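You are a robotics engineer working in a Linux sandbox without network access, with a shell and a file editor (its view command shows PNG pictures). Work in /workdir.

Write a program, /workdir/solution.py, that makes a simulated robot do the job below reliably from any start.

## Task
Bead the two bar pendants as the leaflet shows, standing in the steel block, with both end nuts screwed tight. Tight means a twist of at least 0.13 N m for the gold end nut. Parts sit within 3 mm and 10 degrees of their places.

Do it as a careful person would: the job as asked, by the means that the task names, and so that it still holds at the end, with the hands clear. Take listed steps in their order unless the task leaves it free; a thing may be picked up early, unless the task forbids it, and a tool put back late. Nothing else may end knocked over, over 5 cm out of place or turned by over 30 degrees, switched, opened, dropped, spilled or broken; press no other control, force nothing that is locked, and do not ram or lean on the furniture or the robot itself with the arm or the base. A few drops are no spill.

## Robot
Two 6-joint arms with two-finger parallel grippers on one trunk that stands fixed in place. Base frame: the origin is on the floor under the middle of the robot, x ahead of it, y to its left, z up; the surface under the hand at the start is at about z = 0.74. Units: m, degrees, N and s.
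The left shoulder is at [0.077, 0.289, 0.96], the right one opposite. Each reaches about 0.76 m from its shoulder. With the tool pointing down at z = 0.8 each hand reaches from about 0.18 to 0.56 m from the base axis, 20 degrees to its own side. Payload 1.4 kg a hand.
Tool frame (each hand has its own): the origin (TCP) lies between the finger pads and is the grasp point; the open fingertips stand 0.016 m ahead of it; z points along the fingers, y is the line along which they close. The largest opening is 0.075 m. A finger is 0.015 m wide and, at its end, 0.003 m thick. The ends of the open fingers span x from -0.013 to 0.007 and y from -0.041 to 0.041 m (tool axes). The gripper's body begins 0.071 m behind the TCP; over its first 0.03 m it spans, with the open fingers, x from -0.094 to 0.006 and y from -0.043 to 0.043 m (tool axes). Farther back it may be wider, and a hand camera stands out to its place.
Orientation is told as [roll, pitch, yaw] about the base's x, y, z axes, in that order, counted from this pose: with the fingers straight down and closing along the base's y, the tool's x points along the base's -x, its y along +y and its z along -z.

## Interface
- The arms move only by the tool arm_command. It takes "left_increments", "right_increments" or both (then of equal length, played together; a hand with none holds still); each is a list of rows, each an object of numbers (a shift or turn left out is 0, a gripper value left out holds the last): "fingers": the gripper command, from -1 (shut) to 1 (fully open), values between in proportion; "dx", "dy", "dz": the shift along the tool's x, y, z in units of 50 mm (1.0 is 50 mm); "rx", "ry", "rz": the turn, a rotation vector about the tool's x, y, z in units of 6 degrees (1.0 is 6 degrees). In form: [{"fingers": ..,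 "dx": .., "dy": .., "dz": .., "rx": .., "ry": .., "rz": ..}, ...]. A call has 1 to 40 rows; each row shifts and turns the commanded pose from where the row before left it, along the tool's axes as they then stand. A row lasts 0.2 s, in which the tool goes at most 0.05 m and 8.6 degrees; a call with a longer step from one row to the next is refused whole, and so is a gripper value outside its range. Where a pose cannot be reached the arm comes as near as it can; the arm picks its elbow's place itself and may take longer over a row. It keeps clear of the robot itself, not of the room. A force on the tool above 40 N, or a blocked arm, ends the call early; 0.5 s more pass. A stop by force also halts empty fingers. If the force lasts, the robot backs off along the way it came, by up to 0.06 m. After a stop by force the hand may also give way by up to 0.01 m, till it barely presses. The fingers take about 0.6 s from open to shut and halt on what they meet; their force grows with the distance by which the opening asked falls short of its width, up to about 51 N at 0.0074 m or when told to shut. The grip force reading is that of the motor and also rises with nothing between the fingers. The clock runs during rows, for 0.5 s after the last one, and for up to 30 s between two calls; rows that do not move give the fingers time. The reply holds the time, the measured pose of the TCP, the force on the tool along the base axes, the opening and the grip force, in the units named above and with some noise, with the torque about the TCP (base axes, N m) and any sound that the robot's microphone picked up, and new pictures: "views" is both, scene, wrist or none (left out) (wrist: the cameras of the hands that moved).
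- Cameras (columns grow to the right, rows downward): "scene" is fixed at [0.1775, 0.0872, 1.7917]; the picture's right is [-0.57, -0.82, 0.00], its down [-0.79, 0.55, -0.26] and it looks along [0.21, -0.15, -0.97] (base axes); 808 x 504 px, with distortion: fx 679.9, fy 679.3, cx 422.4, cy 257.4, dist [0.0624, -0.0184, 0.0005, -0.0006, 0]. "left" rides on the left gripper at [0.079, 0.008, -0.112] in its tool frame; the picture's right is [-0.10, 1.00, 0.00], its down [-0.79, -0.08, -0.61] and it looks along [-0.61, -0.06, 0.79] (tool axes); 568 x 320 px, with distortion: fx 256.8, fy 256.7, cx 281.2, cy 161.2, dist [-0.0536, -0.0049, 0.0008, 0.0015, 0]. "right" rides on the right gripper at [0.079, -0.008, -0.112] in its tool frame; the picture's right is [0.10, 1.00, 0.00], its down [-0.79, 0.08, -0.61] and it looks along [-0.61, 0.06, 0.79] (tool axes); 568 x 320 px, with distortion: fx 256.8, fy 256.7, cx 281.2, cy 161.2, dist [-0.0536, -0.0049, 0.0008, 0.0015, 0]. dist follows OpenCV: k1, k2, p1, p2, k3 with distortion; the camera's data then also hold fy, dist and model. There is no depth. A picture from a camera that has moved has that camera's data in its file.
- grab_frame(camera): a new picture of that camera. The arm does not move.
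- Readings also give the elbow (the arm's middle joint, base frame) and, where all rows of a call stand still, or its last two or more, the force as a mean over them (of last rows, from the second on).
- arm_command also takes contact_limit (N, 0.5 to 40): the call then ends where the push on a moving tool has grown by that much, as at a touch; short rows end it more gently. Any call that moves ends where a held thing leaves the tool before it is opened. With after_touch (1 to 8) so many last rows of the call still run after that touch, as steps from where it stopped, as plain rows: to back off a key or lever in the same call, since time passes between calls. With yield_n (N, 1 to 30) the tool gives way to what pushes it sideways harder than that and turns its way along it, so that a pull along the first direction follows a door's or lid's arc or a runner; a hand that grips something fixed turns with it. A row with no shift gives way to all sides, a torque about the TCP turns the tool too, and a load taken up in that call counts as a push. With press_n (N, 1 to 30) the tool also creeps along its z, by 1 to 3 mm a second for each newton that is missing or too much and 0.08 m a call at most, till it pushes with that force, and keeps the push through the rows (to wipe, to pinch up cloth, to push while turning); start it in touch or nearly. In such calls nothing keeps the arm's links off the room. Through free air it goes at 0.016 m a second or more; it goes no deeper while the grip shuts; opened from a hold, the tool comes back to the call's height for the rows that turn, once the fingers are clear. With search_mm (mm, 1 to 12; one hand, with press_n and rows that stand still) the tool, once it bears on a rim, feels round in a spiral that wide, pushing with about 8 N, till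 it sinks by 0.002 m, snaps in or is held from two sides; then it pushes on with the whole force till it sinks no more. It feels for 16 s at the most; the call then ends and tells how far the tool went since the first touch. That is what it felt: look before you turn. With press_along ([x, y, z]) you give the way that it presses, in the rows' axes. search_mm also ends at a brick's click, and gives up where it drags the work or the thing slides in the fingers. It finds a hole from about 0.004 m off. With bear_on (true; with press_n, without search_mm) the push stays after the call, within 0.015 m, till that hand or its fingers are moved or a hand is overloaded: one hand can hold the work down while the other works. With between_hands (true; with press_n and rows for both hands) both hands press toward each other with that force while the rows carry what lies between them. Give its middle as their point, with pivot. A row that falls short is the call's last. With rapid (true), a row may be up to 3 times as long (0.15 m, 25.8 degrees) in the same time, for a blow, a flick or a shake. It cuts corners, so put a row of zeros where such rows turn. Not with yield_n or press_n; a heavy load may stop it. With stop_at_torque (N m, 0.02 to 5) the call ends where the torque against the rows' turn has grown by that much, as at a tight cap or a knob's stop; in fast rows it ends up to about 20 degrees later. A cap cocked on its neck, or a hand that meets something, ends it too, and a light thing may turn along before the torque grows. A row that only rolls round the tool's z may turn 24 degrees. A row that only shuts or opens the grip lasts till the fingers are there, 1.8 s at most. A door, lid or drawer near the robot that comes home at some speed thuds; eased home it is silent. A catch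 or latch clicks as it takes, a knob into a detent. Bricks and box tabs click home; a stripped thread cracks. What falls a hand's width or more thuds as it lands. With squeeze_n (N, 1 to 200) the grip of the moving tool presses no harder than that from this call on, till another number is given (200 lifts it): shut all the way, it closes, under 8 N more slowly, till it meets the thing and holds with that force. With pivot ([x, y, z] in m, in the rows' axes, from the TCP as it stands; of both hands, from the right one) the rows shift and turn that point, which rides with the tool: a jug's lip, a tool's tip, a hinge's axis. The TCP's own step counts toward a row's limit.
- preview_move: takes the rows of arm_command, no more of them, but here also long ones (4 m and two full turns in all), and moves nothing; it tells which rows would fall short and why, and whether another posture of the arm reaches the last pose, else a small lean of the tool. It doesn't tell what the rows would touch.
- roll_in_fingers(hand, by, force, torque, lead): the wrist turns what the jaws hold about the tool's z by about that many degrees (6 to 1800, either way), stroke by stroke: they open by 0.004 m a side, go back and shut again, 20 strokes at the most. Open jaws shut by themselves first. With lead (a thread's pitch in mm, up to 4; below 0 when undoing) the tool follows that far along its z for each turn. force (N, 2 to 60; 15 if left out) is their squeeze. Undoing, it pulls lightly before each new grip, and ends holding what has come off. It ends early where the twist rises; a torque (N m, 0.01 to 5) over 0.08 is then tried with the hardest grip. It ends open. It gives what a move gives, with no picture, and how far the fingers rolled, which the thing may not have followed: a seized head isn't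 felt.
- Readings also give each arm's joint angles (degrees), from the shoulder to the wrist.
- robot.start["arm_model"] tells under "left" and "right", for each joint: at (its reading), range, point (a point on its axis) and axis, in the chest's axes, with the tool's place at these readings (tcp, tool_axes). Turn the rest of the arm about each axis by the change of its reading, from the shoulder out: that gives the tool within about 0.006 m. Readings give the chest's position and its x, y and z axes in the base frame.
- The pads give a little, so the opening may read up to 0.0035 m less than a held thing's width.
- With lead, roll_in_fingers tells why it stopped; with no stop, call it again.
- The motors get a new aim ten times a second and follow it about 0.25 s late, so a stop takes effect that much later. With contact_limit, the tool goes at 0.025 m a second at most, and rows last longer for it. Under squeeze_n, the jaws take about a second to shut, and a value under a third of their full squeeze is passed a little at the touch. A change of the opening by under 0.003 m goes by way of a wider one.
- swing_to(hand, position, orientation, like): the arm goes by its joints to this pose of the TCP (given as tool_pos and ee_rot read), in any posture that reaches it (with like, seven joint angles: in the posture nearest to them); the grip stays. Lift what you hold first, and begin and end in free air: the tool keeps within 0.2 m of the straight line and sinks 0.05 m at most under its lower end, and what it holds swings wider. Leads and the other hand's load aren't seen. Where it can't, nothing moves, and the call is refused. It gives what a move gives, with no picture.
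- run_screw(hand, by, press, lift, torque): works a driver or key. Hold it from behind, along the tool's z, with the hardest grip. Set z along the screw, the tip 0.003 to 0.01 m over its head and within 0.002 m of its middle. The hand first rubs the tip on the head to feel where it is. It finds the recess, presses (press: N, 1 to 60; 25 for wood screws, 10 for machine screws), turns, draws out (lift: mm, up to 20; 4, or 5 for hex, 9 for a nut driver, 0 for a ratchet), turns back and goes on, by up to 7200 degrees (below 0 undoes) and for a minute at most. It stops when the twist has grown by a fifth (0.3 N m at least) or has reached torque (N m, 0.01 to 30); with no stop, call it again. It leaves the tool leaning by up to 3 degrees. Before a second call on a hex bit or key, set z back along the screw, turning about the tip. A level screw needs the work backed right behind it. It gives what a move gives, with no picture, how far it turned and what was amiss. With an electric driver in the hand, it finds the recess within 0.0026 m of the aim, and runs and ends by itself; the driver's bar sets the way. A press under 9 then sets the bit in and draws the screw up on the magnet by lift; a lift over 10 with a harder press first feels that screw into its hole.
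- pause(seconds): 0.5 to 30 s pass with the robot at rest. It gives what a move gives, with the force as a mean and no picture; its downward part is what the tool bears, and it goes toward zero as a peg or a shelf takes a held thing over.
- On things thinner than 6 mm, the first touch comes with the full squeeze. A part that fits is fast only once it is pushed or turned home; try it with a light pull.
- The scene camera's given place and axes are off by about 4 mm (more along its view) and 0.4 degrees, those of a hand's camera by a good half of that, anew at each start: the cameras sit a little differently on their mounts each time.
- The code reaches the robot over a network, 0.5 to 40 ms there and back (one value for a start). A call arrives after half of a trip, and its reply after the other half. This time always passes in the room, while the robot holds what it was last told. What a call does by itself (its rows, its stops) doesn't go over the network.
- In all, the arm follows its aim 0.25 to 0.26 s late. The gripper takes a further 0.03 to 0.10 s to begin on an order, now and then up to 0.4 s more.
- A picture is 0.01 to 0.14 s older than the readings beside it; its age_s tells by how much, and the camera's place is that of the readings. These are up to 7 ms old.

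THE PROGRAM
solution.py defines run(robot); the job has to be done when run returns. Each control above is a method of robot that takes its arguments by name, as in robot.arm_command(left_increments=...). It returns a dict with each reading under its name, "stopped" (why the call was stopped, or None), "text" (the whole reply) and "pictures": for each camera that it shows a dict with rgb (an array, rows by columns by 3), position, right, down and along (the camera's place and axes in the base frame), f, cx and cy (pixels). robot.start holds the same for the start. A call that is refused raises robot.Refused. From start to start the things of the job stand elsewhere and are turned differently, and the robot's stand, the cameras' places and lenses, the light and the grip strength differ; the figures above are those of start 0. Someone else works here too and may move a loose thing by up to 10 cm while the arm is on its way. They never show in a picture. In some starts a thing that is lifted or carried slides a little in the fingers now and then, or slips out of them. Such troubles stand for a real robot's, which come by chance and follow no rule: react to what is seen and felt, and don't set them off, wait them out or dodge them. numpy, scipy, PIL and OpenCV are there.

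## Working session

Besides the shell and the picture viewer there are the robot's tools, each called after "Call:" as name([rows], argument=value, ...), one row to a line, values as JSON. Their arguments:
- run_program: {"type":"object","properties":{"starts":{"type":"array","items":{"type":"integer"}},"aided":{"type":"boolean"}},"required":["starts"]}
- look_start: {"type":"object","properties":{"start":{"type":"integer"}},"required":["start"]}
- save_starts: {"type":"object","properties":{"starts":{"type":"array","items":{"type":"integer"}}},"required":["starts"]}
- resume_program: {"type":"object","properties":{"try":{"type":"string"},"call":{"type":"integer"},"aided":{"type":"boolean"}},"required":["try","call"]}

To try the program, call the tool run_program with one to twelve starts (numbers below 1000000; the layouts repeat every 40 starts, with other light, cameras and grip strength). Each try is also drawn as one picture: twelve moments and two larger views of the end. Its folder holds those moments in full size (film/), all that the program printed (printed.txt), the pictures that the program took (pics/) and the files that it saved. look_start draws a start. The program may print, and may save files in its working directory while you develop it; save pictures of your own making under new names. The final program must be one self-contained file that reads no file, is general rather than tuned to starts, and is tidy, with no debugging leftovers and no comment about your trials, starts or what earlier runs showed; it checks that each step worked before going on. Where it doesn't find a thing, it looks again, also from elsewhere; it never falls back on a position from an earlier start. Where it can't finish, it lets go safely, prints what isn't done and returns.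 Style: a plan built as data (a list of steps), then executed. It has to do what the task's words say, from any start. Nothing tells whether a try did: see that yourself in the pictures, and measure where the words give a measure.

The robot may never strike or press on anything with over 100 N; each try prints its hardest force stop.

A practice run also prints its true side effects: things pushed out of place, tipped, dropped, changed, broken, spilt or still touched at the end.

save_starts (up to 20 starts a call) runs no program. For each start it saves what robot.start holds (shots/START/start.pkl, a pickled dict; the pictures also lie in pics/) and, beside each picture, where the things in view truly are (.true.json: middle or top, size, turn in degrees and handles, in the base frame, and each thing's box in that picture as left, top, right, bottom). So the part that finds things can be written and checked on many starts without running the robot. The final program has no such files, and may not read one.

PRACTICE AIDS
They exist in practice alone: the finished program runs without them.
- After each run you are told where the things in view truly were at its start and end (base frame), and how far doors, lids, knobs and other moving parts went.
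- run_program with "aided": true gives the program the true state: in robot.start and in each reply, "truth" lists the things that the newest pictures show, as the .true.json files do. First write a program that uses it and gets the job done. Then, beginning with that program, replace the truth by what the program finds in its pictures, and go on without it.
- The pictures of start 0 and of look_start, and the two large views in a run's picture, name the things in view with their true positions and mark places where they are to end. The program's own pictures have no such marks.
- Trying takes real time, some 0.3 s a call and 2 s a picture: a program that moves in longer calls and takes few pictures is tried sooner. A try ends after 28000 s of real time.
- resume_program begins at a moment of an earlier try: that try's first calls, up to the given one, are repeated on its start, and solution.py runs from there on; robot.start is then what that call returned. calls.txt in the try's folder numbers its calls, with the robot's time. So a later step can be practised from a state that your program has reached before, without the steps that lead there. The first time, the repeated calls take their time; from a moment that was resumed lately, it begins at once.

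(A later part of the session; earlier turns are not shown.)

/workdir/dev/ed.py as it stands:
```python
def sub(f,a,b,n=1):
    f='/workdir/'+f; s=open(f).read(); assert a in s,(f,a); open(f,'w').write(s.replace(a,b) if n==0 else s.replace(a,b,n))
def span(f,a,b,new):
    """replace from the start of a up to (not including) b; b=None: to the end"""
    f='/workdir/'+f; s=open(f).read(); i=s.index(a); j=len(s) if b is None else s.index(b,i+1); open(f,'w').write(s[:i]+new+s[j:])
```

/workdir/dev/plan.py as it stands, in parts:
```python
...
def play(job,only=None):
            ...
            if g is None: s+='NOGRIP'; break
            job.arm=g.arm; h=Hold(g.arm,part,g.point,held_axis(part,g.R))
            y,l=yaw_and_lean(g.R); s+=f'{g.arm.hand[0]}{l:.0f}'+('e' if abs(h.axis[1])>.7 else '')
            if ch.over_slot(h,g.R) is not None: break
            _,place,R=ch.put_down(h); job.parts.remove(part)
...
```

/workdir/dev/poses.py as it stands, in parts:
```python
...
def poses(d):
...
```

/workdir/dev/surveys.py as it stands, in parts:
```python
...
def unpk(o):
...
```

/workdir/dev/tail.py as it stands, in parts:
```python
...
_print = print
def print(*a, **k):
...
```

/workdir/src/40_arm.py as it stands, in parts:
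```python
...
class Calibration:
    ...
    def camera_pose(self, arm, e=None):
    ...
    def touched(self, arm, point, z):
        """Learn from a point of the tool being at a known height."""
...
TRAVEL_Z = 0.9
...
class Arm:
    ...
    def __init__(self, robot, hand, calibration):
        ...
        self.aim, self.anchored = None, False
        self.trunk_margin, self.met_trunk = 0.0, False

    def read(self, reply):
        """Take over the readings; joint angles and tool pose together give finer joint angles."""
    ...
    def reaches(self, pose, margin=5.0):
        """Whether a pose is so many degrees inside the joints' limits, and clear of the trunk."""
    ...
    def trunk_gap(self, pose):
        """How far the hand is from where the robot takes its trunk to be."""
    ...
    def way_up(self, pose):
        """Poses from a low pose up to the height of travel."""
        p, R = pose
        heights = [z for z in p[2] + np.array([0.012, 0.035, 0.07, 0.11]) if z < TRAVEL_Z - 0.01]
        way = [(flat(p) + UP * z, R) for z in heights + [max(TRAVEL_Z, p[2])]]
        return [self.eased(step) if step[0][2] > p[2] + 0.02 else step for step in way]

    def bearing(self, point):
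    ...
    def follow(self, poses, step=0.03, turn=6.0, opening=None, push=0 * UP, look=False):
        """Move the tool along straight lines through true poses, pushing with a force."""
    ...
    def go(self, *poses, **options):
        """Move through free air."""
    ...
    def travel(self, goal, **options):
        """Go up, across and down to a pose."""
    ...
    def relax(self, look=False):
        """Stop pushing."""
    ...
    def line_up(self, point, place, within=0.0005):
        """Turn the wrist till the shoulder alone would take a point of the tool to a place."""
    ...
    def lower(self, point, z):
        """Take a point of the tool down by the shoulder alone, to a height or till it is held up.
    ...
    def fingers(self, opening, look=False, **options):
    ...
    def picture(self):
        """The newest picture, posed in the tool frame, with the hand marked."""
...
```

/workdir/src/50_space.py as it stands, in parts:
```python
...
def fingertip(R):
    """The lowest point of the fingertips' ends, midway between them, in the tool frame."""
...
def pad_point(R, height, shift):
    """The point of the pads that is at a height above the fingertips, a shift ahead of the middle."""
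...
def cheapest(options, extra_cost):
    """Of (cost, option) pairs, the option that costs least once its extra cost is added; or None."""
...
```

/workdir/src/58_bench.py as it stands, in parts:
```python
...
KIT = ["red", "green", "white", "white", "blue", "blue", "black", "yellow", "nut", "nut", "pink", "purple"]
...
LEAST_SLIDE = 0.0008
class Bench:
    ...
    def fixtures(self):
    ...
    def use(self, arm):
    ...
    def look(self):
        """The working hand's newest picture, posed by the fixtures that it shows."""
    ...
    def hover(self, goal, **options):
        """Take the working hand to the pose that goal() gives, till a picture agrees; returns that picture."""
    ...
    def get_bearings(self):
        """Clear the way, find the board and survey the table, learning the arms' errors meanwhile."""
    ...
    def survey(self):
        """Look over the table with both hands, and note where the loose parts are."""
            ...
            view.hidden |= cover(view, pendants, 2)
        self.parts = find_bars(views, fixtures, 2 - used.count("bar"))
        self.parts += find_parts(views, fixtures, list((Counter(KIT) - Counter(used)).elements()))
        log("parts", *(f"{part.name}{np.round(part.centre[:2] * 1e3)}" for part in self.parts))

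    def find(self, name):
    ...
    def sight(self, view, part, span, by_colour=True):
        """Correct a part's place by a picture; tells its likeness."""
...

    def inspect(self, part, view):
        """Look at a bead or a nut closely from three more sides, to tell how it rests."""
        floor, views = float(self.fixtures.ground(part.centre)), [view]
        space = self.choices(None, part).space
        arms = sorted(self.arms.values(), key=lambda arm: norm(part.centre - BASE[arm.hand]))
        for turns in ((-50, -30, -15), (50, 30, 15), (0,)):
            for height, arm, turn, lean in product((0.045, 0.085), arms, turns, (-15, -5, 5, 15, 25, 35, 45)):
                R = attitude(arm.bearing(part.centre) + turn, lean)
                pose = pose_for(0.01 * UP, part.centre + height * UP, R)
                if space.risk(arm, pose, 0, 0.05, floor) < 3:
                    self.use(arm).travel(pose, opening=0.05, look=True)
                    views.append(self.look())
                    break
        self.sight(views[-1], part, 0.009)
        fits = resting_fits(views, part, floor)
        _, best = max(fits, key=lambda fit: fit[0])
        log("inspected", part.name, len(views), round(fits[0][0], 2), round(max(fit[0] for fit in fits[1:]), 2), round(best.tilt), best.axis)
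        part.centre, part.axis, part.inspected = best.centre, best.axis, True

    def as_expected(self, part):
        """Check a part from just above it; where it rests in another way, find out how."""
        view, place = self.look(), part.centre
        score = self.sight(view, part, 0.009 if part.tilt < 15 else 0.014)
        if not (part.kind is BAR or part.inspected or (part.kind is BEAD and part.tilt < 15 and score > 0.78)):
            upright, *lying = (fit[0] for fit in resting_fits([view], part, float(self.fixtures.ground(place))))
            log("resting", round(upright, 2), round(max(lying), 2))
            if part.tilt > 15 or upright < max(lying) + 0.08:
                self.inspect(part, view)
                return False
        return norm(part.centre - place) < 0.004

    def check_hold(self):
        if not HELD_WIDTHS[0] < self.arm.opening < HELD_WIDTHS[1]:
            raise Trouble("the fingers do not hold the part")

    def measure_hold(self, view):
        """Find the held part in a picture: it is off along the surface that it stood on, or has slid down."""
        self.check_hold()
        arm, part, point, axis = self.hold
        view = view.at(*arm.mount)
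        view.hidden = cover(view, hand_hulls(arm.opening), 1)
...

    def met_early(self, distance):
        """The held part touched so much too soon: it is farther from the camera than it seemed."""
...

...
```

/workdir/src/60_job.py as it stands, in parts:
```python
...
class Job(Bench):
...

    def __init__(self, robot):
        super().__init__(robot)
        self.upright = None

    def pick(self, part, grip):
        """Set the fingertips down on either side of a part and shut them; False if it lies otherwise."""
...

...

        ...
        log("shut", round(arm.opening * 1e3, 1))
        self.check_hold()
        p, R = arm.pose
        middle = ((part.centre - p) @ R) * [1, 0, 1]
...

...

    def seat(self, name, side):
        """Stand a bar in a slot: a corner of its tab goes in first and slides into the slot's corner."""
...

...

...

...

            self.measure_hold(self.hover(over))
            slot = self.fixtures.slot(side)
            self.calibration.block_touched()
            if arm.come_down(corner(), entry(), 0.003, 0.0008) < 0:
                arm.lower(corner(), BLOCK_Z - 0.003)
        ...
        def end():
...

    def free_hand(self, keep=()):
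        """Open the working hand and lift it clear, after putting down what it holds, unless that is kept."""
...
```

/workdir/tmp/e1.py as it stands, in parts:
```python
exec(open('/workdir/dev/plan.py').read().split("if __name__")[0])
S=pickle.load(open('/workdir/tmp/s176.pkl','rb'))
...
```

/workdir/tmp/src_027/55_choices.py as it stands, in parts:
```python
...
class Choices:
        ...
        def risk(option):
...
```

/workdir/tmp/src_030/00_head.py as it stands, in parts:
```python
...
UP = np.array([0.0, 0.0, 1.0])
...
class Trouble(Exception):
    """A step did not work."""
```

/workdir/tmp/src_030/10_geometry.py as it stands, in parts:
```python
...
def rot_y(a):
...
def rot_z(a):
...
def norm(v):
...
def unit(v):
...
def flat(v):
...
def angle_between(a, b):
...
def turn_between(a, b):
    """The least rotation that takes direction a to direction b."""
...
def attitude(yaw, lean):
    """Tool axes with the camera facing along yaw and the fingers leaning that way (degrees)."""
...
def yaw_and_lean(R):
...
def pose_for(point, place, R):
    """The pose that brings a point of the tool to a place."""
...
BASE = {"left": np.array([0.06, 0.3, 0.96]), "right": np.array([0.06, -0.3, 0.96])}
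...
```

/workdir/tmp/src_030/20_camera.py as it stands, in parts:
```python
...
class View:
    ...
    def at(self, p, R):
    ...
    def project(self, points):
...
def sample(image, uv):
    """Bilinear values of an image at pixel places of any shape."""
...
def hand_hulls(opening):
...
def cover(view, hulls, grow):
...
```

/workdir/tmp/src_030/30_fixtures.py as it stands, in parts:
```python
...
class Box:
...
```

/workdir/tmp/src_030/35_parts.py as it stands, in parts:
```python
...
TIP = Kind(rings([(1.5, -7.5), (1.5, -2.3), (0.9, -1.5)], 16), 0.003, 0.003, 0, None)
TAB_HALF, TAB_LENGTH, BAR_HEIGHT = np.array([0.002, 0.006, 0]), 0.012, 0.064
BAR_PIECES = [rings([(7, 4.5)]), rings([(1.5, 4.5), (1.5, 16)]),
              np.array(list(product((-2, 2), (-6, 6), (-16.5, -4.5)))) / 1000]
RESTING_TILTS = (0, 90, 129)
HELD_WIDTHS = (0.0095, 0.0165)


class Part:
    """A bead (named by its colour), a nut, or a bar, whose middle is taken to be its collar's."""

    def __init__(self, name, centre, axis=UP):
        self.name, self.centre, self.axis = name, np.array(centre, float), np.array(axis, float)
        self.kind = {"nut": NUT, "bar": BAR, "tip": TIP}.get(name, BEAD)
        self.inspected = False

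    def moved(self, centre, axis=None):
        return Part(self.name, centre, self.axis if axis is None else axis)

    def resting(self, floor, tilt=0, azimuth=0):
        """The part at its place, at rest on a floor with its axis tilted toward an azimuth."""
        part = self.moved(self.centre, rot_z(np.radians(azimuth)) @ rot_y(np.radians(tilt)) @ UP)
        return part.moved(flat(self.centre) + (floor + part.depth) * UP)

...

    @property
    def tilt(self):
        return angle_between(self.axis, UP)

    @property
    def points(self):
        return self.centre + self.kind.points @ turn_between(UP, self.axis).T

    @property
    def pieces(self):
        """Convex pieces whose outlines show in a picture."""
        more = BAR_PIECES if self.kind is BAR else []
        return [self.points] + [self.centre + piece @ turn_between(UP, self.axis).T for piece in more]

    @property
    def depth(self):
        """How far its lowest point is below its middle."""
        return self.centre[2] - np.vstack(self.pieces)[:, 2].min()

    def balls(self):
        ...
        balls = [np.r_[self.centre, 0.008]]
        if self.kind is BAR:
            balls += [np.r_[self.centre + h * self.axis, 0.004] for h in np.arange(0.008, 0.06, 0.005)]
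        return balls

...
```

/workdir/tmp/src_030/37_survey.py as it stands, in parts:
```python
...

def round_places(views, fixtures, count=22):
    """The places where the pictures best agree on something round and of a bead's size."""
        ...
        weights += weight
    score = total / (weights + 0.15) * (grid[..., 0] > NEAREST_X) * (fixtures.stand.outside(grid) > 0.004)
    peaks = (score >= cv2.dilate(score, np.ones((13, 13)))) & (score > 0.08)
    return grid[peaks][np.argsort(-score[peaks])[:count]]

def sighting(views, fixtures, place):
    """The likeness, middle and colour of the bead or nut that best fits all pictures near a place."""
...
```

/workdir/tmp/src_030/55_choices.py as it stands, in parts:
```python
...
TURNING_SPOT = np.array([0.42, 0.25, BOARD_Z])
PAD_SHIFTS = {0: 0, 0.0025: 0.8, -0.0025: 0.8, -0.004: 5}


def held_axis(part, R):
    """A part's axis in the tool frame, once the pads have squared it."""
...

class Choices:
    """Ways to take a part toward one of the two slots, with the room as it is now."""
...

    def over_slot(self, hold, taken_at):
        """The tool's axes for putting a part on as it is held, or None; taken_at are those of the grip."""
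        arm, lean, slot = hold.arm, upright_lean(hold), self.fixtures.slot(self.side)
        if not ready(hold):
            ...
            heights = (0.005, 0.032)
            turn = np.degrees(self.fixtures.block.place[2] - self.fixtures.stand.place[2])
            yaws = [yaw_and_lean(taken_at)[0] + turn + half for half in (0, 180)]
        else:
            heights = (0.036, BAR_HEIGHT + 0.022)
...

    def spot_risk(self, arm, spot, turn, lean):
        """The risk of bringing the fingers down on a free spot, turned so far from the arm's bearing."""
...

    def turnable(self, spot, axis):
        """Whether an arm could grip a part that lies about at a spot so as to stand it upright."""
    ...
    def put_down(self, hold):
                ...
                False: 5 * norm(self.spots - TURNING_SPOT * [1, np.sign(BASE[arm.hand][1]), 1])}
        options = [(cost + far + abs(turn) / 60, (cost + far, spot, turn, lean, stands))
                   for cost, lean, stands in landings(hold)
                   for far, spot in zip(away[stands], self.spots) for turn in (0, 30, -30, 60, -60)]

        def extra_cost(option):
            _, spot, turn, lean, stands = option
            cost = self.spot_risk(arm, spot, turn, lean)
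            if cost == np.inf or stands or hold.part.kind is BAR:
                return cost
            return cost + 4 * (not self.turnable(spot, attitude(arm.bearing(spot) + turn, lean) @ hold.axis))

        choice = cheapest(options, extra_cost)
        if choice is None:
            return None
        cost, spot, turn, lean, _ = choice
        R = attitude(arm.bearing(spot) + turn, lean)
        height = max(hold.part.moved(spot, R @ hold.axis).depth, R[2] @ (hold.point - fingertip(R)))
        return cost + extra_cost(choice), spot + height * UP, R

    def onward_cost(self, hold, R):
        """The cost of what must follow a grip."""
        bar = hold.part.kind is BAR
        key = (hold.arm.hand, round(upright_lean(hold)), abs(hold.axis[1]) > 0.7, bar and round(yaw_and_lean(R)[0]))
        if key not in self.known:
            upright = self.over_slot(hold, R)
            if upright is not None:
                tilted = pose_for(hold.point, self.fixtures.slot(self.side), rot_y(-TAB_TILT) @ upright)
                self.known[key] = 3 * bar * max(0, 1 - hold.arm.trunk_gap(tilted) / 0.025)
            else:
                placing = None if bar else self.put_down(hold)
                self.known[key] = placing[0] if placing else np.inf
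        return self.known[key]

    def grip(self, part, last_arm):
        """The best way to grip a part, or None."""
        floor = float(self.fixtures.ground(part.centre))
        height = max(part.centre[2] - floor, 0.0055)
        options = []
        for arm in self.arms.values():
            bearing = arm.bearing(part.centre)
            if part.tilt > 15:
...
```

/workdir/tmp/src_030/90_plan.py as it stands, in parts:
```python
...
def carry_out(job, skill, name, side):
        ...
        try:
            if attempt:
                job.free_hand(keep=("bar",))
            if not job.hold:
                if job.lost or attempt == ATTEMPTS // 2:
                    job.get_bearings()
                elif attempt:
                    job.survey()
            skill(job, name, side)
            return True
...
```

View /workdir/tmp/a.png

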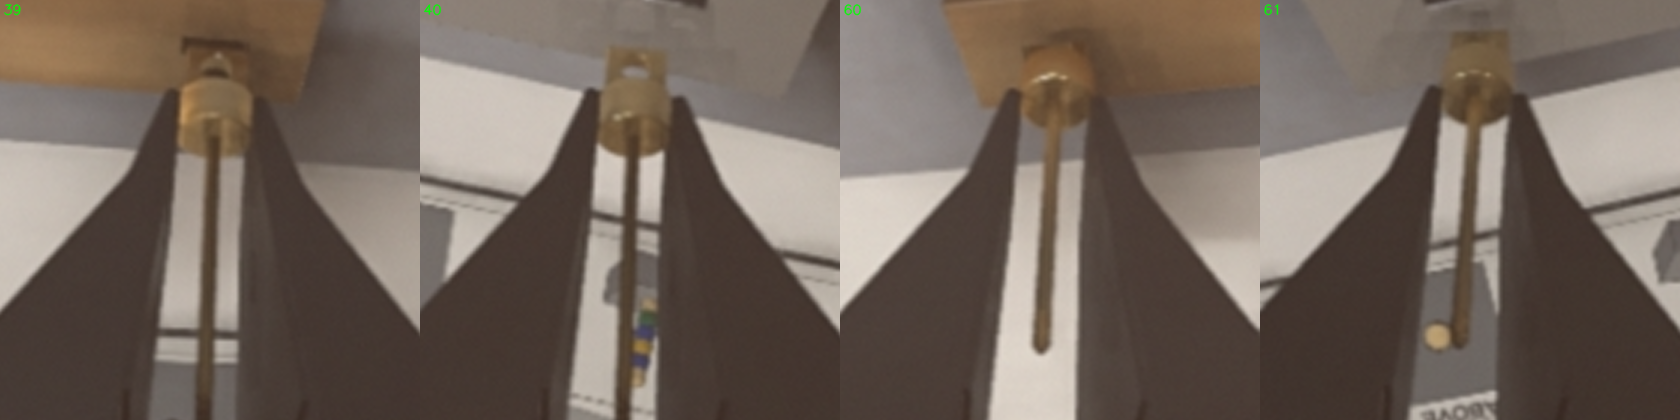

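```bash
cd /workdir && cp -r src tmp/src_031 && cat > tmp/ed1.py <<'E'
exec(open('/workdir/dev/ed.py').read())
f='src/35_parts.py'
sub(f,"rings([(1.5, 4.5), (1.5, 16)])","rings([(1.5, 4.5), (1.5, 57.2), (0.9, 58)])")
sub(f,"HELD_WIDTHS = (0.0095, 0.0165)\n","")
span(f,"class Part:","    def resting(self",'''class Part:
    """A bead (named by its colour), a nut, or a bar, with its collar's middle and its tab's turn."""

    def __init__(self, name, centre, axis=UP, turn=0.0, inspected=False):
        self.name, self.centre, self.axis = name, np.array(centre, float), np.array(axis, float)
        self.kind = {"nut": NUT, "bar": BAR, "tip": TIP}.get(name, BEAD)
        self.turn, self.inspected = turn, inspected

    def moved(self, centre, axis=None):
        return Part(self.name, centre, self.axis if axis is None else axis, self.turn)

    def turned(self, angle):
        return Part(self.name, self.centre, self.axis, self.turn + angle)

''')
span(f,"    @property\n    def points(self)","    @property\n    def depth",'''    @property
    def fallen(self):
        """Whether it is a bar that lies, and so must be taken by its rod."""
        return self.kind is BAR and self.tilt > 25

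    @property
    def width(self):
        """How far the fingers stay open on it."""
        return ROD_WIDTH if self.fallen else self.kind.width

    @property
    def pieces(self):
        """Convex pieces whose outlines show in a picture."""
        axes = turn_between(UP, self.axis) @ rot_z(np.radians(self.turn))
        return [self.centre + piece @ axes.T for piece in [self.kind.points] + BAR_PIECES * (self.kind is BAR)]

''')
sub(f,"TAB_HALF, TAB_LENGTH, BAR_HEIGHT = np.array([0.002, 0.006, 0]), 0.012, 0.064","TAB_HALF, TAB_LENGTH, BAR_HEIGHT, ROD_WIDTH = np.array([0.002, 0.006, 0]), 0.012, 0.064, 0.003")
sub(f,"""        if self.kind is BAR:
            balls += [""","""        if self.kind is BAR:
            balls += [np.r_[self.centre - 0.012 * self.axis, 0.007]]
            balls += [""")
open('/workdir/'+f,'a').write('''

def tab_fits(views, bar):
    """(score, bar) for each turn of a standing bar's tab."""
    turns = np.arange(0, 180, 1.5)
    found = [search(view, bar, (0.004, 0.004))[0] for view in views]
    scores = np.mean([[likeness(view, seen.turned(turn), np.zeros((1, 3)))[0] for turn in turns]
                      for view, seen in zip(views, found)], 0)
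    return [(score, found[-1].turned(turn)) for score, turn in zip(scores, turns)]
''')
f='src/37_survey.py'
sub(f,"def round_places(views, fixtures, count=22)","def round_places(views, fixtures, count=25)")
sub(f," * (fixtures.stand.outside(grid) > 0.004)\n","\n")
span(f,"def sighting(",None,'''def agreed_fit(views, fixtures, part, span):
    """The likeness of a part, and the part, shifted to where it best fits all pictures."""
    steps = np.arange(-span, span + 1e-4, 0.001)
    shifts, score, weights = np.array(list(product(steps, steps, [0]))), np.zeros((len(steps),) * 2), 0.03
    for view in views:
        weight = worth(view, fixtures, part.centre)
        if weight:
            fits = likeness(view, part, shifts).reshape(score.shape)
            score += weight * (0.3 * fits + 0.7 * cv2.dilate(fits, np.ones((3, 3))))
            weights += weight
    return score.max() / weights, part.moved(part.centre + shifts[score.argmax()])


def best_of(fits):
    return max(fits, key=lambda fit: fit[0])


def sightings(views, fixtures):
    """The likeness, middle and colour of each thing that has the outline of a bead or a nut."""
    found = []
    for place in round_places(views, fixtures):
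        floor = float(fixtures.ground(place))
        score, part = best_of(agreed_fit(views, fixtures, Part(name, place).resting(floor), 0.007)
                              for name in ("bead", "nut"))
        weights = [worth(view, fixtures, place) + 1e-9 for view in views]
        found.append((score, part.centre, np.average([colour_at(view, part.centre) for view in views], 0, weights)))
    apart = []
    for seen in sorted(found, key=lambda seen: -seen[0]):
        if all(norm(flat(seen[1] - other[1])) > 0.011 for other in apart):
            apart.append(seen)
    return apart


def fallen_fit(views, fixtures, place):
    """The likeness and the pose of a bar that lies, level or propped up, with its collar near a place."""
    def fit(place, tilt, azimuth):
        score, bar = agreed_fit(views, fixtures, Part("bar", place).resting(floor, tilt, azimuth), 0.004)
        return score + 0.02 * (tilt == 90), bar, azimuth

    floor = float(fixtures.ground(place))
    _, bar, level = best_of(fit(place, 90, azimuth) for azimuth in range(0, 360, 3))
    return best_of(fit(bar.centre, tilt, level + turn) for tilt in range(48, 112, 3) for turn in range(-8, 9, 2))[:2]


def find_bars(views, fixtures, count, standing, seen):
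    """The bars that show best: in the stand, where they were stood, or else fallen at a golden place."""
    turn = np.degrees(fixtures.board.place[2])
    bars = [Part("bar", place + BAR.half * UP, UP, turn, inspected=True)
            for place in fixtures.board.point(STAND_ON_BOARD + BARS_IN_STAND)]
    fits = [(agreed_fit(views, fixtures, bar, 0.003)[0], bar) for bar in bars + standing]
    if sum(score > 0.25 for score, _ in fits) < count:
        golden = [place for _, place, colour in seen if colour_misfit(colour, "nut") < 9]
        fits += [fallen_fit(views, fixtures, place) for place in golden]
    log("bars", *(f"{score:.2f}@{bar.tilt:.0f}" for score, bar in fits))
    return [bar for score, bar in sorted(fits, key=lambda fit: -fit[0])[:count] if score > 0.18]


def find_parts(seen, fixtures, names, bars):
    """Share the names of the beads and nuts that should lie about among the places that show one."""
    seen = [(score, place, colour) for score, place, colour in seen if fixtures.stand.outside(place) > 0.002
            and all(norm(flat(place - bar.centre)) > 0.011 for bar in bars)]
    gain = np.array([[10 * min(score, 0.7) - 2 - colour_misfit(colour, name) / 4 for name in names]
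                     for score, _, colour in seen]).reshape(-1, len(names)).clip(0)
    log("survey", *(f"{names[j]}:{seen[i][0]:.2f}/{gain[i, j]:.1f}" for i, j in zip(*linear_sum_assignment(-gain))))
    return [Part(names[j], seen[i][1]).resting(float(fixtures.ground(seen[i][1])))
            for i, j in zip(*linear_sum_assignment(-gain)) if gain[i, j] > 0]
''')
E
python3 tmp/ed1.py && grep -n "\.points" src/* | cut -c1-150; cat > tmp/t.py <<'E'
exec(open('/workdir/dev/surveys.py').read().split("def collect")[0])
import time
def log(*a): _print('   ',*a)
A=pickle.load(open('tmp/sA.pkl','rb'))+pickle.load(open('tmp/sB.pkl','rb'))
for o in A[int(sys.argv[1])::2]:
    t=time.process_time()
    F=Fixtures(o['board'],o['block']); vs=[unpk(v) for v in o['views']]; seen=sightings(vs,F); t1=time.process_time()
    n=1 if o['bars'][1]['tilt']>20 else 2
    bars=find_bars(vs,F,n,[],seen)
    b=bars[0]; print(o['run'][-7:],o['call'],'%.0f+%.0f s'%(t1-t,time.process_time()-t1),n==1 and (np.round((b.centre+.0215*b.axis-o['bars'][1]['centre'])*1e3),round(np.degrees(np.arctan2(b.axis[1],b.axis[0]))),o['bars'][1]['yaw']))
    find_parts(seen,F,o['names'],bars)
E
(python3 tmp/t.py 0 > tmp/o0.txt 2>&1 & python3 tmp/t.py 1 > tmp/o1.txt 2>&1; wait); grep -v survey tmp/o0.txt tmp/o1.txt -h | paste - - | cut -c1-170; grep -h survey tmp/o0.txt | awk '{print NF-1}' | tr '\n' ' '; grep -h survey tmp/o[01].txt | tr ' ' '\n' | grep / | sort -t/ -k2 -n | head -8 | tr '\n' ' '
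```

```text
src/35_parts.py:86:        return [self.centre + piece @ axes.T for piece in [self.kind.points] + BAR_PIECES * (self.kind is BAR)]
src/58_bench.py:57:            view.hidden |= cover(view, [self.hold.part.moved(self.hold.point, self.hold.axis).points], 5)
    bars 0.33@0 0.36@0	tart180 22 3+0 s False
    bars 0.09@0 0.11@0 0.25@90 0.19@90 0.46@90 0.18@90 0.22@90 0.15@90 0.19@90	tart180 92 3+20 s (array([-13.,   0.,  -0.]), 177, 88.0)
    bars 0.10@0 0.13@0 0.28@90 0.20@90 0.45@90 0.21@90 0.22@81 0.20@90 0.20@90 0.21@102	tart180 133 3+25 s (array([-13.,   0.,  -0.]), 177, 88.0)
    bars 0.31@0 0.35@0	tart213 29 3+0 s False
    bars 0.07@0 0.12@0 0.17@48 0.26@96 0.39@90 0.23@81 0.18@102 0.21@90 0.14@90 0.23@90	tart213 132 3+24 s (array([-0., -1., -0.]), -152, 116.0)
    bars 0.09@0 0.14@0 0.15@90 0.24@90 0.43@90 0.20@90 0.22@81 0.19@81 0.19@90 0.12@90 0.21@90 0.23@102 0.18@111 0.21@96	tart213 194 3+44 s (array([ 1., -0., -0.]), -152,
    bars 0.30@0 0.37@0	tart176 24 3+0 s False
    bars 0.33@0 0.37@0	tart187 22 3+0 s False
    bars 0.32@0 0.40@0	tart191 24 3+0 s False
    bars 0.33@0 0.37@0	tart211 24 3+0 s False
    bars 0.27@0 0.34@0	tart214 18 3+0 s False
    bars 0.33@0 0.36@0	tart197 24 3+0 s False
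    bars 0.12@0 0.13@0 0.27@90 0.30@90 0.34@90 0.18@81 0.20@90 0.18@78 0.21@90 0.20@90 0.20@90	tart180 68 3+28 s (array([-14.,   1.,  -0.]), 177, 88.0)
    bars 0.11@0 0.12@0 0.27@90 0.23@90 0.41@90 0.20@81 0.20@81 0.14@99 0.21@102 0.21@90 0.19@90	tart180 117 3+30 s (array([-13.,   1.,  -0.]), 175, 88.0)
    bars 0.12@0 0.14@0 0.27@90 0.24@90 0.36@90 0.17@81 0.20@90 0.18@78 0.21@90 0.20@90 0.21@90	tart180 157 3+32 s (array([-13.,   1.,  -0.]), 177, 88.0)
    bars 0.13@0 0.14@0 0.15@57 0.15@90 0.26@90 0.40@90 0.19@81 0.18@90 0.19@81 0.22@96 0.13@90 0.18@90 0.18@90	tart213 105 3+37 s (array([ 0.,  0., -0.]), -151, 116.0)
    bars 0.15@0 0.11@0 0.17@90 0.30@90 0.43@90 0.20@81 0.25@81 0.12@90 0.17@90 0.14@90 0.21@105 0.19@90 0.18@102	tart213 170 3+33 s (array([ 0., -0., -0.]), -152, 116.0)
    bars 0.12@0 0.13@0 0.14@90 0.27@90 0.40@90 0.19@81 0.14@90 0.18@102 0.19@96 0.21@90 0.20@90 0.13@90	tart213 231 3+30 s (array([ 0.,  0., -0.]), -151, 116.0)
    bars 0.32@0 0.37@0	tart182 20 3+0 s False
    bars 0.36@0 0.35@0	tart188 28 3+0 s False
    bars 0.35@0 0.34@0	tart201 28 3+0 s False
    bars 0.31@0 0.35@0	tart213 29 3+0 s False
    bars 0.34@0 0.34@0	tart215 30 3+0 s False
12 12 12 12 12 12 12 12 12 12 12 12 white:0.26/0.3 nut:0.25/0.4 white:0.31/1.0 white:0.33/1.2 white:0.34/1.2 white:0.36/1.5 white:0.37/1.6 white:0.37/1.7 
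```

```bash
cd /workdir && cat > tmp/t.py <<'E'
exec(open('/workdir/dev/surveys.py').read().split("def collect")[0])
A=pickle.load(open('tmp/sA.pkl','rb'))
for o in [o for o in A if o['bars'][1]['tilt']>20][int(sys.argv[1])::2]:
    F=Fixtures(o['board'],o['block']); vs=[unpk(v) for v in o['views']]; seen=sightings(vs,F); s=o['run'][-7:]
    for _,place,colour in seen:
        if colour_misfit(colour,'nut')<5:
            sc,bar=fallen_fit(vs,F,place); rod=bar.centre+np.outer(np.linspace(.012,.055,15),bar.axis)
            w=np.array([worth(v,F,rod) for v in vs]); c=np.array([sample(v.logs,v.project(rod))-v.grey for v in vs])
            s+='  %.2f:%.2f(%.0f)'%(sc,np.average(c[...,2]-c[...,1],weights=w+1e-9),colour_misfit(colour,'nut'))
    print(s)
E
(python3 tmp/t.py 0 > tmp/o0.txt 2>&1 & python3 tmp/t.py 1 > tmp/o1.txt 2>&1; wait); cat tmp/o0.txt tmp/o1.txt
```

```text
tart180  0.27:-0.02(0)  0.30:-0.02(0)  0.34:-0.09(0)  0.18:-0.23(3)  0.20:-0.28(1)  0.18:-0.22(0)  0.21:-0.28(2)  0.20:-0.29(1)  0.20:-0.24(1)
tart180  0.27:-0.02(0)  0.23:-0.02(0)  0.41:-0.14(1)  0.20:-0.20(4)  0.20:-0.24(2)  0.21:-0.06(1)  0.21:-0.19(1)  0.19:-0.16(1)
tart180  0.27:-0.02(0)  0.24:-0.02(0)  0.36:-0.10(0)  0.17:-0.22(3)  0.20:-0.28(1)  0.18:-0.21(0)  0.21:-0.28(2)  0.20:-0.28(1)  0.21:-0.24(1)
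tart213  0.17:-0.08(1)  0.26:-0.01(0)  0.39:-0.18(1)  0.23:-0.24(2)  0.18:-0.16(1)  0.21:-0.27(1)  0.23:-0.28(1)
tart213  0.15:0.01(0)  0.24:-0.02(0)  0.43:-0.19(1)  0.20:-0.27(2)  0.22:-0.21(4)  0.19:-0.20(1)  0.19:-0.13(1)  0.21:-0.17(1)  0.23:-0.12(1)  0.21:-0.27(3)
tart180  0.25:-0.02(0)  0.19:-0.03(0)  0.46:-0.15(1)  0.18:-0.28(3)  0.22:-0.28(1)  0.19:-0.14(1)
tart180  0.28:-0.02(0)  0.20:-0.02(0)  0.45:-0.11(1)  0.21:-0.28(2)  0.22:-0.21(4)  0.20:-0.17(1)  0.20:-0.17(0)  0.21:-0.14(1)
tart213  0.15:0.01(1)  0.26:-0.01(0)  0.40:-0.21(1)  0.19:-0.24(3)  0.18:-0.27(0)  0.19:-0.24(1)  0.22:-0.27(2)  0.18:-0.27(1)  0.18:-0.20(1)
tart213  0.17:0.00(1)  0.30:-0.00(0)  0.43:-0.18(1)  0.20:-0.19(3)  0.25:-0.23(3)  0.17:-0.26(2)  0.21:-0.11(1)  0.19:-0.17(1)  0.18:-0.12(1)
tart213  0.14:0.01(1)  0.27:-0.01(0)  0.40:-0.20(2)  0.19:-0.23(3)  0.18:-0.27(1)  0.19:-0.27(0)  0.21:-0.27(2)  0.20:-0.18(1)
```

```bash
cd /workdir && cat > tmp/ed1.py <<'E'
exec(open('/workdir/dev/ed.py').read())
f='src/37_survey.py'
span(f,"def fallen_fit(","def find_parts",'''def fallen_fit(views, fixtures, place):
    """The likeness and the pose of a bar that lies, level or propped up, with its collar near a place."""
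    def fit(place, tilt, azimuth):
        score, bar = agreed_fit(views, fixtures, Part("bar", place).resting(floor, tilt, azimuth), 0.004)
        rod = bar.centre + np.outer(np.linspace(0.012, 0.055, 15), bar.axis)
        colours = np.array([sample(view.logs, view.project(rod)) - view.grey for view in views])
        gold = np.average(colours[..., 1] - colours[..., 2], weights=[worth(view, fixtures, rod) + 1e-9 for view in views])
        return score + 0.02 * (tilt == 90) + min(gold, 0.1) - 0.1, bar, azimuth

    floor = float(fixtures.ground(place))
    _, bar, level = best_of(fit(place, 90, azimuth) for azimuth in range(0, 360, 3))
    return best_of(fit(bar.centre, tilt, level + turn) for tilt in range(48, 112, 3) for turn in range(-8, 9, 2))[:2]


def find_bars(views, fixtures, count, standing, seen):
    """The bars that are in the stand or where they were stood; one that is missing is sought as fallen."""
    turn = np.degrees(fixtures.board.place[2])
    bars = [Part("bar", place + BAR.half * UP, UP, turn, inspected=True)
            for place in fixtures.board.point(STAND_ON_BOARD + BARS_IN_STAND)]
    fits = sorted(((agreed_fit(views, fixtures, bar, 0.003)[0], bar) for bar in bars + standing), key=lambda fit: -fit[0])
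    log("bars", *(f"{score:.2f}" for score, bar in fits))
    bars = [bar for score, bar in fits[:count] if score > 0.22]
    if len(bars) < count:
        fallen = [fallen_fit(views, fixtures, place) for _, place, colour in seen if colour_misfit(colour, "nut") < 5]
        log("fallen", *(f"{score:.2f}@{bar.tilt:.0f}" for score, bar in fallen))
        bars.append(best_of(fits[len(bars):] + fallen)[1])
    return bars


''')

f='src/55_choices.py'
span(f,"def held_axis(","class Choices:",'''def upright_lean(axis):
    """The lean of the tool at which an axis in the tool frame points up."""
    return np.degrees(np.arctan2(-axis[0], -axis[2]))


def hold_of(arm, part, R, point):
    """How a part sits in a hand that takes it with these axes, once the pads have squared it."""
    axis = part.axis @ R
    axis = unit(axis * ([0, 1, 0] if abs(axis[1]) > 0.7 else [1, 0, 1]))
    if part.kind is BEAD and not -80 < upright_lean(axis) < 100:
        axis = -axis
    return Hold(arm, part.turned(-yaw_and_lean(R)[0]), point, axis)


def ready(hold):
    """Whether the held part stands upright at a lean that suits putting it on."""
    return abs(hold.axis[1]) < 0.3 and STRINGING_LEANS[0] < upright_lean(hold.axis) < STRINGING_LEANS[1]


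def landings(hold):
    """(cost, lean, whether the part then stands) for putting the held part down at each lean."""
    upright, leans = upright_lean(hold.axis), np.array(LEANS)
    if hold.part.kind is BAR:
        return [(20, upright, True)]
    tilts = abs((upright - leans + 180) % 360 - 180) if abs(hold.axis[1]) < 0.7 else 90 + 0 * leans
    costs = np.where(tilts < 27, 5 + tilts / 10, 19 + abs(tilts - 90) / 8 + 20 * (abs(tilts - 90) > 20))
    return list(zip(costs + abs(leans - 12) / 60, LEANS, tilts < 27))


def landing_heights(hold, lean):
    """How high the held part's middle and the fingertips are when the lower of the two lands."""
    R = attitude(0, lean)
    over_tips = R[2] @ (hold.point - fingertip(R))
    height = max(hold.part.moved(hold.point, R @ hold.axis).depth, over_tips)
    return height, height - over_tips


''')
sub(f,"PAD_SHIFTS = {","ROD_GRIPS = (0.04, 0.03, 0.022)\nPAD_SHIFTS = {")
sub(f,'''    def over_slot(self, hold, taken_at):
        """The tool's axes for putting a part on as it is held, or None; taken_at are those of the grip."""
        arm, lean, slot = hold.arm, upright_lean(hold), self''','''    def over_slot(self, hold):
        """The tool's axes for putting a part on as it is held, or None."""
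        arm, lean, slot = hold.arm, upright_lean(hold.axis), self''')
sub(f,'''            turn = np.degrees(self.fixtures.block.place[2] - self.fixtures.stand.place[2])
            yaws = [yaw_and_lean(taken_at)[0] + turn + half for half in (0, 180)]
''','''            yaws = [np.degrees(self.fixtures.block.place[2]) - hold.part.turn + half for half in (0, 180)]
''')
span(f,"    def spot_risk(","    def turnable",'''    def spot_risk(self, arm, spot, turn, lean, lift=0):
        """The risk of bringing the fingertips down to a height over a free spot, turned from the arm's bearing."""
        key = (arm.hand, *spot, turn, lean, lift)
        if key not in self.known:
            R = attitude(arm.bearing(spot) + turn, lean)
            pose = pose_for(pad_point(R, 0.0065, 0), spot + (0.0065 + lift) * UP, R)
            room = not lift or arm.reaches((pose[0] + OFF_ROD * UP, R))
            self.known[key] = self.space.risk(arm, pose, 0.013, 0.03, BOARD_Z) if room else np.inf
        return self.known[key]

''')
span(f,"        options = [(cost + far + abs(turn)",None,'''        options = [(cost + far + abs(turn) / 60, (cost + far, spot, turn, lean, stands))
                   for cost, lean, stands in landings(hold)
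                   for far, spot in zip(away[stands], self.spots) for turn in (0, 30, -30, 60, -60)]
        lift = landing_heights(hold, upright_lean(hold.axis))[1] if hold.part.kind is BAR else 0

        def extra_cost(option):
            _, spot, turn, lean, stands = option
            cost = self.spot_risk(arm, spot, turn, lean, lift)
            if cost == np.inf or stands:
                return cost
            return cost + 4 * (not self.turnable(spot, attitude(arm.bearing(spot) + turn, lean) @ hold.axis))

        choice = cheapest(options, extra_cost)
        if choice is None:
            return None
        cost, spot, turn, lean, _ = choice
        return (cost + extra_cost(choice), spot + landing_heights(hold, lean)[0] * UP,
                attitude(arm.bearing(spot) + turn, lean))

    def onward_cost(self, hold):
        """The cost of what must follow a grip."""
        bar = hold.part.kind is BAR
        key = (hold.arm.hand, round(upright_lean(hold.axis)), abs(hold.axis[1]) > 0.7,
               round(hold.point @ hold.axis, 2) if hold.part.fallen else bar and round(hold.part.turn))
        if key not in self.known:
            upright = self.over_slot(hold)
            if upright is not None:
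                tilted = pose_for(hold.point, self.fixtures.slot(self.side), rot_y(-TAB_TILT) @ upright)
                self.known[key] = 3 * bar * max(0, 1 - hold.arm.trunk_gap(tilted) / 0.025)
            else:
                placing = self.put_down(hold)
                self.known[key] = placing[0] if placing else np.inf
        return self.known[key]

    def grip_yaws(self, arm, part):
        """The yaws at which an arm's fingers close squarely on a part."""
        if part.tilt > 15:
            step = 90 if abs(part.tilt - 90) < 15 and not part.fallen else 180
            yaws = np.degrees(np.arctan2(part.axis[1], part.axis[0])) + np.arange(0, 360, step)
        else:
            yaws = (part.turn if part.kind is BAR else np.degrees(self.fixtures.board.place[2])) + np.arange(0, 360, 15)
        turns = (yaws - arm.bearing(part.centre) + 180) % 360 - 180
        return [(yaw, turn) for yaw, turn in zip(yaws, turns) if abs(turn) < 115]

    def grip(self, part, last_arm):
        """The best way to grip a part, or None."""
        options = []
        for arm, along in product(self.arms.values(), ROD_GRIPS if part.fallen else (0,)):
            place = part.centre + along * part.axis
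            floor = max(float(self.fixtures.ground(place)), (part.kind is BAR) * (place[2] - 0.005))
            height = max(place[2] - floor, 0.0055)
            beside = part.centre - flat(place) - (floor + height) * UP
            for (yaw, turn), lean in product(self.grip_yaws(arm, part), LEANS):
                R = attitude(yaw, lean)
                hold = hold_of(arm, part, R, None)
                at_least = 0 if ready(hold) else min(landings(hold))[0]
                for shift, opening in product(PAD_SHIFTS, (0.027, 0.022)):
                    cost = (abs(lean - 20) / 12 + abs(turn) / 60 + PAD_SHIFTS[shift]
                            + (opening < 0.025) + 0.3 * (arm is not last_arm))
                    opening += 0.003 * (abs(hold.axis[1]) > 0.7) - 0.008 * part.fallen
                    grip = Grip(arm, R, pad_point(R, height, shift) + beside @ R, opening)
                    options.append((cost + at_least, (grip, hold, floor, at_least)))

        def extra_cost(option):
            (arm, R, point, opening), hold, floor, at_least = option
            pose = pose_for(point, part.centre, R)
            cost = self.space.risk(arm, pose, part.width, opening, floor)
            if cost == np.inf:
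                return cost
            tips = pose[0] + (fingertip(R) + np.outer([-0.5, 0.5], [0, opening, 0])) @ R.T
            if floor == BOARD_Z:
                cost += np.clip(1 + self.fixtures.board.outside(tips).min() / 0.004, 0, 2) * 4
            return cost + self.onward_cost(hold._replace(point=point)) - at_least

        choice = cheapest(options, extra_cost)
        return choice and choice[0]
''')
sub(f,"ROD_GRIPS = (0.04, 0.03, 0.022)\n","ROD_GRIPS = (0.04, 0.03, 0.022)\nOFF_ROD = 0.04\n")

f='src/58_bench.py'
sub(f,"[self.hold.part.moved(self.hold.point, self.hold.axis).points], 5)","self.hold.part.moved(self.hold.point, self.hold.axis).pieces, 5)")
span(f,"        self.parts = find_bars(","        log(\"parts\"",'''        seen = sightings(views, fixtures)
        standing = [part for part in self.parts if part.kind is BAR and not part.fallen
                    and fixtures.stand.outside(part.centre) > 0]
        bars = find_bars(views, fixtures, 2 - used.count("bar"), standing, seen)
        self.parts = bars + find_parts(seen, fixtures, list((Counter(KIT) - Counter(used)).elements()), bars)
''')
span(f,"    def inspect(","    def met_early",'''    def inspect(self, part, view):
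        """Look at a part closely from three more sides, to tell how it rests or how its tab is turned."""
        floor, views = float(self.fixtures.ground(part.centre)), [view]
        space = self.choices(None, part).space
        arms = sorted(self.arms.values(), key=lambda arm: norm(part.centre - BASE[arm.hand]))
        leans = (35, 25, 15) if part.kind is BAR else (-15, -5, 5, 15, 25, 35, 45)
        for turns in ((-50, -30, -15), (50, 30, 15), (0,)):
            for height, arm, turn, lean in product((0.045, 0.085), arms, turns, leans):
                R = attitude(arm.bearing(part.centre) + turn, lean)
                pose = pose_for(0.01 * UP, part.centre + height * UP, R)
                if space.risk(arm, pose, 0, 0.05, floor) < 3:
                    self.use(arm).travel(pose, opening=0.05, look=True)
                    views.append(self.look())
                    break
        self.sight(views[-1], part, 0.009)
        fits = tab_fits(views, part) if part.kind is BAR else resting_fits(views, part, floor)
        _, best = best_of(fits)
        log("inspected", part.name, len(views), round(fits[0][0], 2), round(max(fit[0] for fit in fits[1:]), 2), round(best.tilt), best.axis, best.turn % 180)
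        part.centre, part.axis, part.turn, part.inspected = best.centre, best.axis, best.turn, True

    def seems_upright(self, view, part, score):
        """Whether one picture is enough to tell that a bead or a nut stands on its flat end."""
        if part.kind is BAR or part.tilt > 15:
            return False
        if part.kind is BEAD and score > 0.78:
            return True
        upright, *lying = (fit[0] for fit in resting_fits([view], part, float(self.fixtures.ground(part.centre))))
        log("resting", round(upright, 2), round(max(lying), 2))
        return upright > max(lying) + 0.08

    def as_expected(self, part):
        """Check a part from just above it; where it may rest in another way, find out how."""
        view, place = self.look(), part.centre
        score = self.sight(view, part, 0.009 if part.tilt < 15 else 0.014)
        if not (part.inspected or part.fallen or self.seems_upright(view, part, score)):
            self.inspect(part, view)
            return False
        return norm(part.centre - place) < 0.004

    def holds(self, part):
        """Whether the fingers are as far apart as they should be on a part."""
        return max(part.width - 0.0042, 0.0006) < self.arm.opening < part.width + 0.003

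    def check_hold(self, part):
        if not self.holds(part):
            raise Trouble(f"the fingers do not hold the {part.name} part")

    def measure_hold(self, view):
        """Find the held part in a picture: it is off along the surface that it stood on, or has slid down."""
        arm, part, point, axis = self.hold
        self.check_hold(part)
        if part.fallen:
            return
        view = view.at(*arm.mount)
        view.hidden = cover(view, hand_hulls(arm.opening), 1)
        up, across = arm.pose[1][2], np.array([0, 1, 0])
        (seen, score), (sunk, sunk_score) = (
            search(view, part.moved(point, axis), (span, 0.0015), np.array([way, across]))
            for way, span in ((np.cross(self.up_at_grip, across), 0.006), (up, 0.009)))
        if (point - sunk.centre) @ up > LEAST_SLIDE and sunk_score > score - 0.04:
            log("SLID", (point - sunk.centre) @ up * 1e3, round(sunk_score, 2))
            seen = sunk
        log("hold", seen.centre * 1e3, (seen.centre - point) * 1e3, round(score, 2))
        self.hold = self.hold._replace(point=seen.centre)

''')

f='src/40_arm.py'
sub(f,'''        self.trunk_margin, self.met_trunk = 0.0, False
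''','''        self.trunk_margin, self.met_trunk = 0.0, False
        self.travel_z = TRAVEL_Z
''')
sub(f,"if z < TRAVEL_Z - 0.01]","if z < self.travel_z - 0.01]")
sub(f,"[max(TRAVEL_Z, p[2])]","[max(self.travel_z, p[2])]")

f='src/60_job.py'
span(f,"    def pick(","    def seat(",'''    def touch_down(self, part, point, floor):
        """Feel for the surface beside a part with the fingertips."""
        arm, level = self.arm, part.centre[2]
        depth = level - arm.lower(point, level - 0.005)
        if depth > 0.0025:
            depth = level - arm.lower(point, level - 0.011)
        log("touch", round(depth * 1e3, 1))
        if not -0.004 < depth < 0.008:
            raise Trouble("the fingertips did not meet the surface")

    def pick(self, part, grip):
        """Bring the fingertips down on either side of a part and shut them; False if it lies otherwise."""
        arm, R, point, opening = grip
        tips = part.centre[2] - R[2] @ (point - fingertip(R))
        grounded = not part.fallen and tips < self.fixtures.ground(part.centre) + 0.001
        self.use(arm).travel(pose_for(point, part.centre + 0.025 * UP, R), opening=opening, look=True)
        if not self.as_expected(part):
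            return False
        for attempt in range(4):
            arm.go(*(pose_for(point, part.centre + z * UP, R) for z in (0.016, 0.004)), step=0.004)
            arm.line_up(point, part.centre, 0.0012)
            if grounded:
                self.touch_down(part, point, tips)
            else:
                arm.lower(point, part.centre[2])
            arm.relax(look=True)
            view = self.look()
            log("seen at", round((arm.place(fingertip(R))[2] - tips) * 1e3, 1))
            if attempt < 2 and abs(arm.place(fingertip(R))[2] - tips) > (0.003 if grounded else 0.0015):
                continue
            if grounded:
                self.calibration.touched(arm, fingertip(R), tips)
            self.sight(view.at(*self.calibration.camera_pose(arm)), part, 0.005, by_colour=False)
            off = (part.centre - arm.place(point)) @ rot_z(np.radians(yaw_and_lean(R)[0]))
            log("off", off * 1e3)
            if abs(off[0]) < 0.0025 and abs(off[1]) < 0.0035:
                break
        arm.fingers(0, squeeze_n=part.kind.squeeze)
        log("shut", round(arm.opening * 1e3, 1))
        self.check_hold(part)
        p, R = arm.pose
        middle = ((part.centre - p) @ R) * [1, 0, 1]
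        if grounded:
            middle += R[2] * (part.centre[2] - tips - R[2] @ (middle - fingertip(R)))
        self.hold, self.up_at_grip = hold_of(arm, part, R, middle), R[2]
        self.parts.remove(part)
        arm.travel_z = TRAVEL_Z + OFF_ROD * part.fallen
        arm.go((p + 0.004 * UP, R), (p + 0.02 * UP, R), step=0.008, look=True)
        self.measure_hold(self.look())
        return True

    def release(self):
        self.check_hold(self.hold.part)
        self.hold = None
        self.arm.relax()
        self.arm.fingers(0.025)

    def put_down(self, side):
        """Put the held part on a free place of the board."""
        arm, part, point, axis = self.hold
        placing = self.choices(side, part).put_down(self.hold)
        if placing is None:
            raise Trouble("there is no room to put a part down")
        _, place, R = placing
        log("put down", place * 1e3, np.round(yaw_and_lean(R)), round(angle_between(R @ axis, UP)))
        self.measure_hold(self.hover(lambda: pose_for(point, place + 0.012 * UP, R)))
        arm.lower(point, place[2] - 0.004)
        log("landed", (arm.place(point) - place) * 1e3, angle_between(arm.pose[1] @ axis, UP))
        self.parts.append(part.moved(arm.place(self.hold.point), R @ axis).settled(BOARD_Z))
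        self.release()
        if part.kind is BAR:
            arm.go((arm.pose[0] + OFF_ROD * UP, R), step=0.01)
        arm.travel_z = TRAVEL_Z

    def bring(self, name, side):
        """Get a part into a hand that can put it on; returns the tool's axes for that."""
        for _ in range(10):
            part = self.find(name)
            choices = self.choices(side, part)
            grip = choices.grip(part, self.arm)
            if grip is None:
                raise Trouble(f"there is no way to grip the {name} part")
            upright = choices.over_slot(hold_of(grip.arm, part, grip.R, grip.point))
            log("grip", name, part.centre * 1e3, grip.arm.hand, np.round(yaw_and_lean(grip.R)), grip.point * 1e3, upright is not None)
            if self.pick(part, grip):
                if upright is not None:
                    return upright
                self.put_down(side)
        raise Trouble(f"the {name} part could not be brought into reach")

''')
sub(f,'''    def __init__(self, robot):
        super().__init__(robot)
        self.upright = None

''','')
sub(f,"def touch_down(self, part, point, floor):","def touch_down(self, part, point):")
sub(f,"self.touch_down(part, point, tips)","self.touch_down(part, point)")
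sub(f,'''            self.measure_hold(self.hover(over))
            slot =''','''            self.measure_hold(self.hover(over))
            if upright[2] @ (self.hold.point - fingertip(upright)) < 0.0005:
                raise Trouble("the bar has slid to the fingertips")
            slot =''')
sub(f,'''        self.check_hold()
        self.arm.follow(poses''','''        self.check_hold(Part("nut", poses[0][0]))
        self.arm.follow(poses''')
span(f,"    def free_hand(",None,'''    def free_hand(self):
        """Open the working hand and lift it clear, after putting down what it holds."""
        arm = self.arm
        if arm is None:
            return
        arm.relax()
        if self.hold and self.holds(self.hold.part):
            self.put_down(arm.hand)
        self.hold = None
        arm.fingers(max(arm.opening, 0.025))
        arm.go(*arm.way_up(arm.pose))
''')
f='src/90_plan.py'
span(f,"            if attempt:\n","            skill(job",'''            if attempt:
                job.free_hand()
            if job.lost or attempt == ATTEMPTS // 2:
                job.get_bearings()
            elif attempt:
                job.survey()
''')
f='dev/plan.py'
sub(f,"Hold(g.arm,part,g.point,held_axis(part,g.R))","hold_of(g.arm,part,g.R,g.point)")
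sub(f,"ch.over_slot(h,g.R)","ch.over_slot(h)")
E
python3 tmp/ed1.py && grep -n "HELD_WIDTHS\|held_axis\|upright_lean(hold)\|check_hold()" src/*; (python3 dev/plan.py $(seq 0 2 39) > tmp/p1.txt 2>&1 & python3 dev/plan.py $(seq 1 2 39) > tmp/p2.txt 2>&1; wait); sort -n tmp/p1.txt tmp/p2.txt | cut -c1-200 > tmp/plan_new.txt; grep -c . tmp/plan_new.txt; grep "NOGRIP\|LOOP\|ba:" tmp/plan_new.txt | cut -c1-150| head -20
```

```text
40
3 ba:r25 bl:l28 ye:r38>38,r25 nu:r25 Tl24/15 Tl17/27 3s
```

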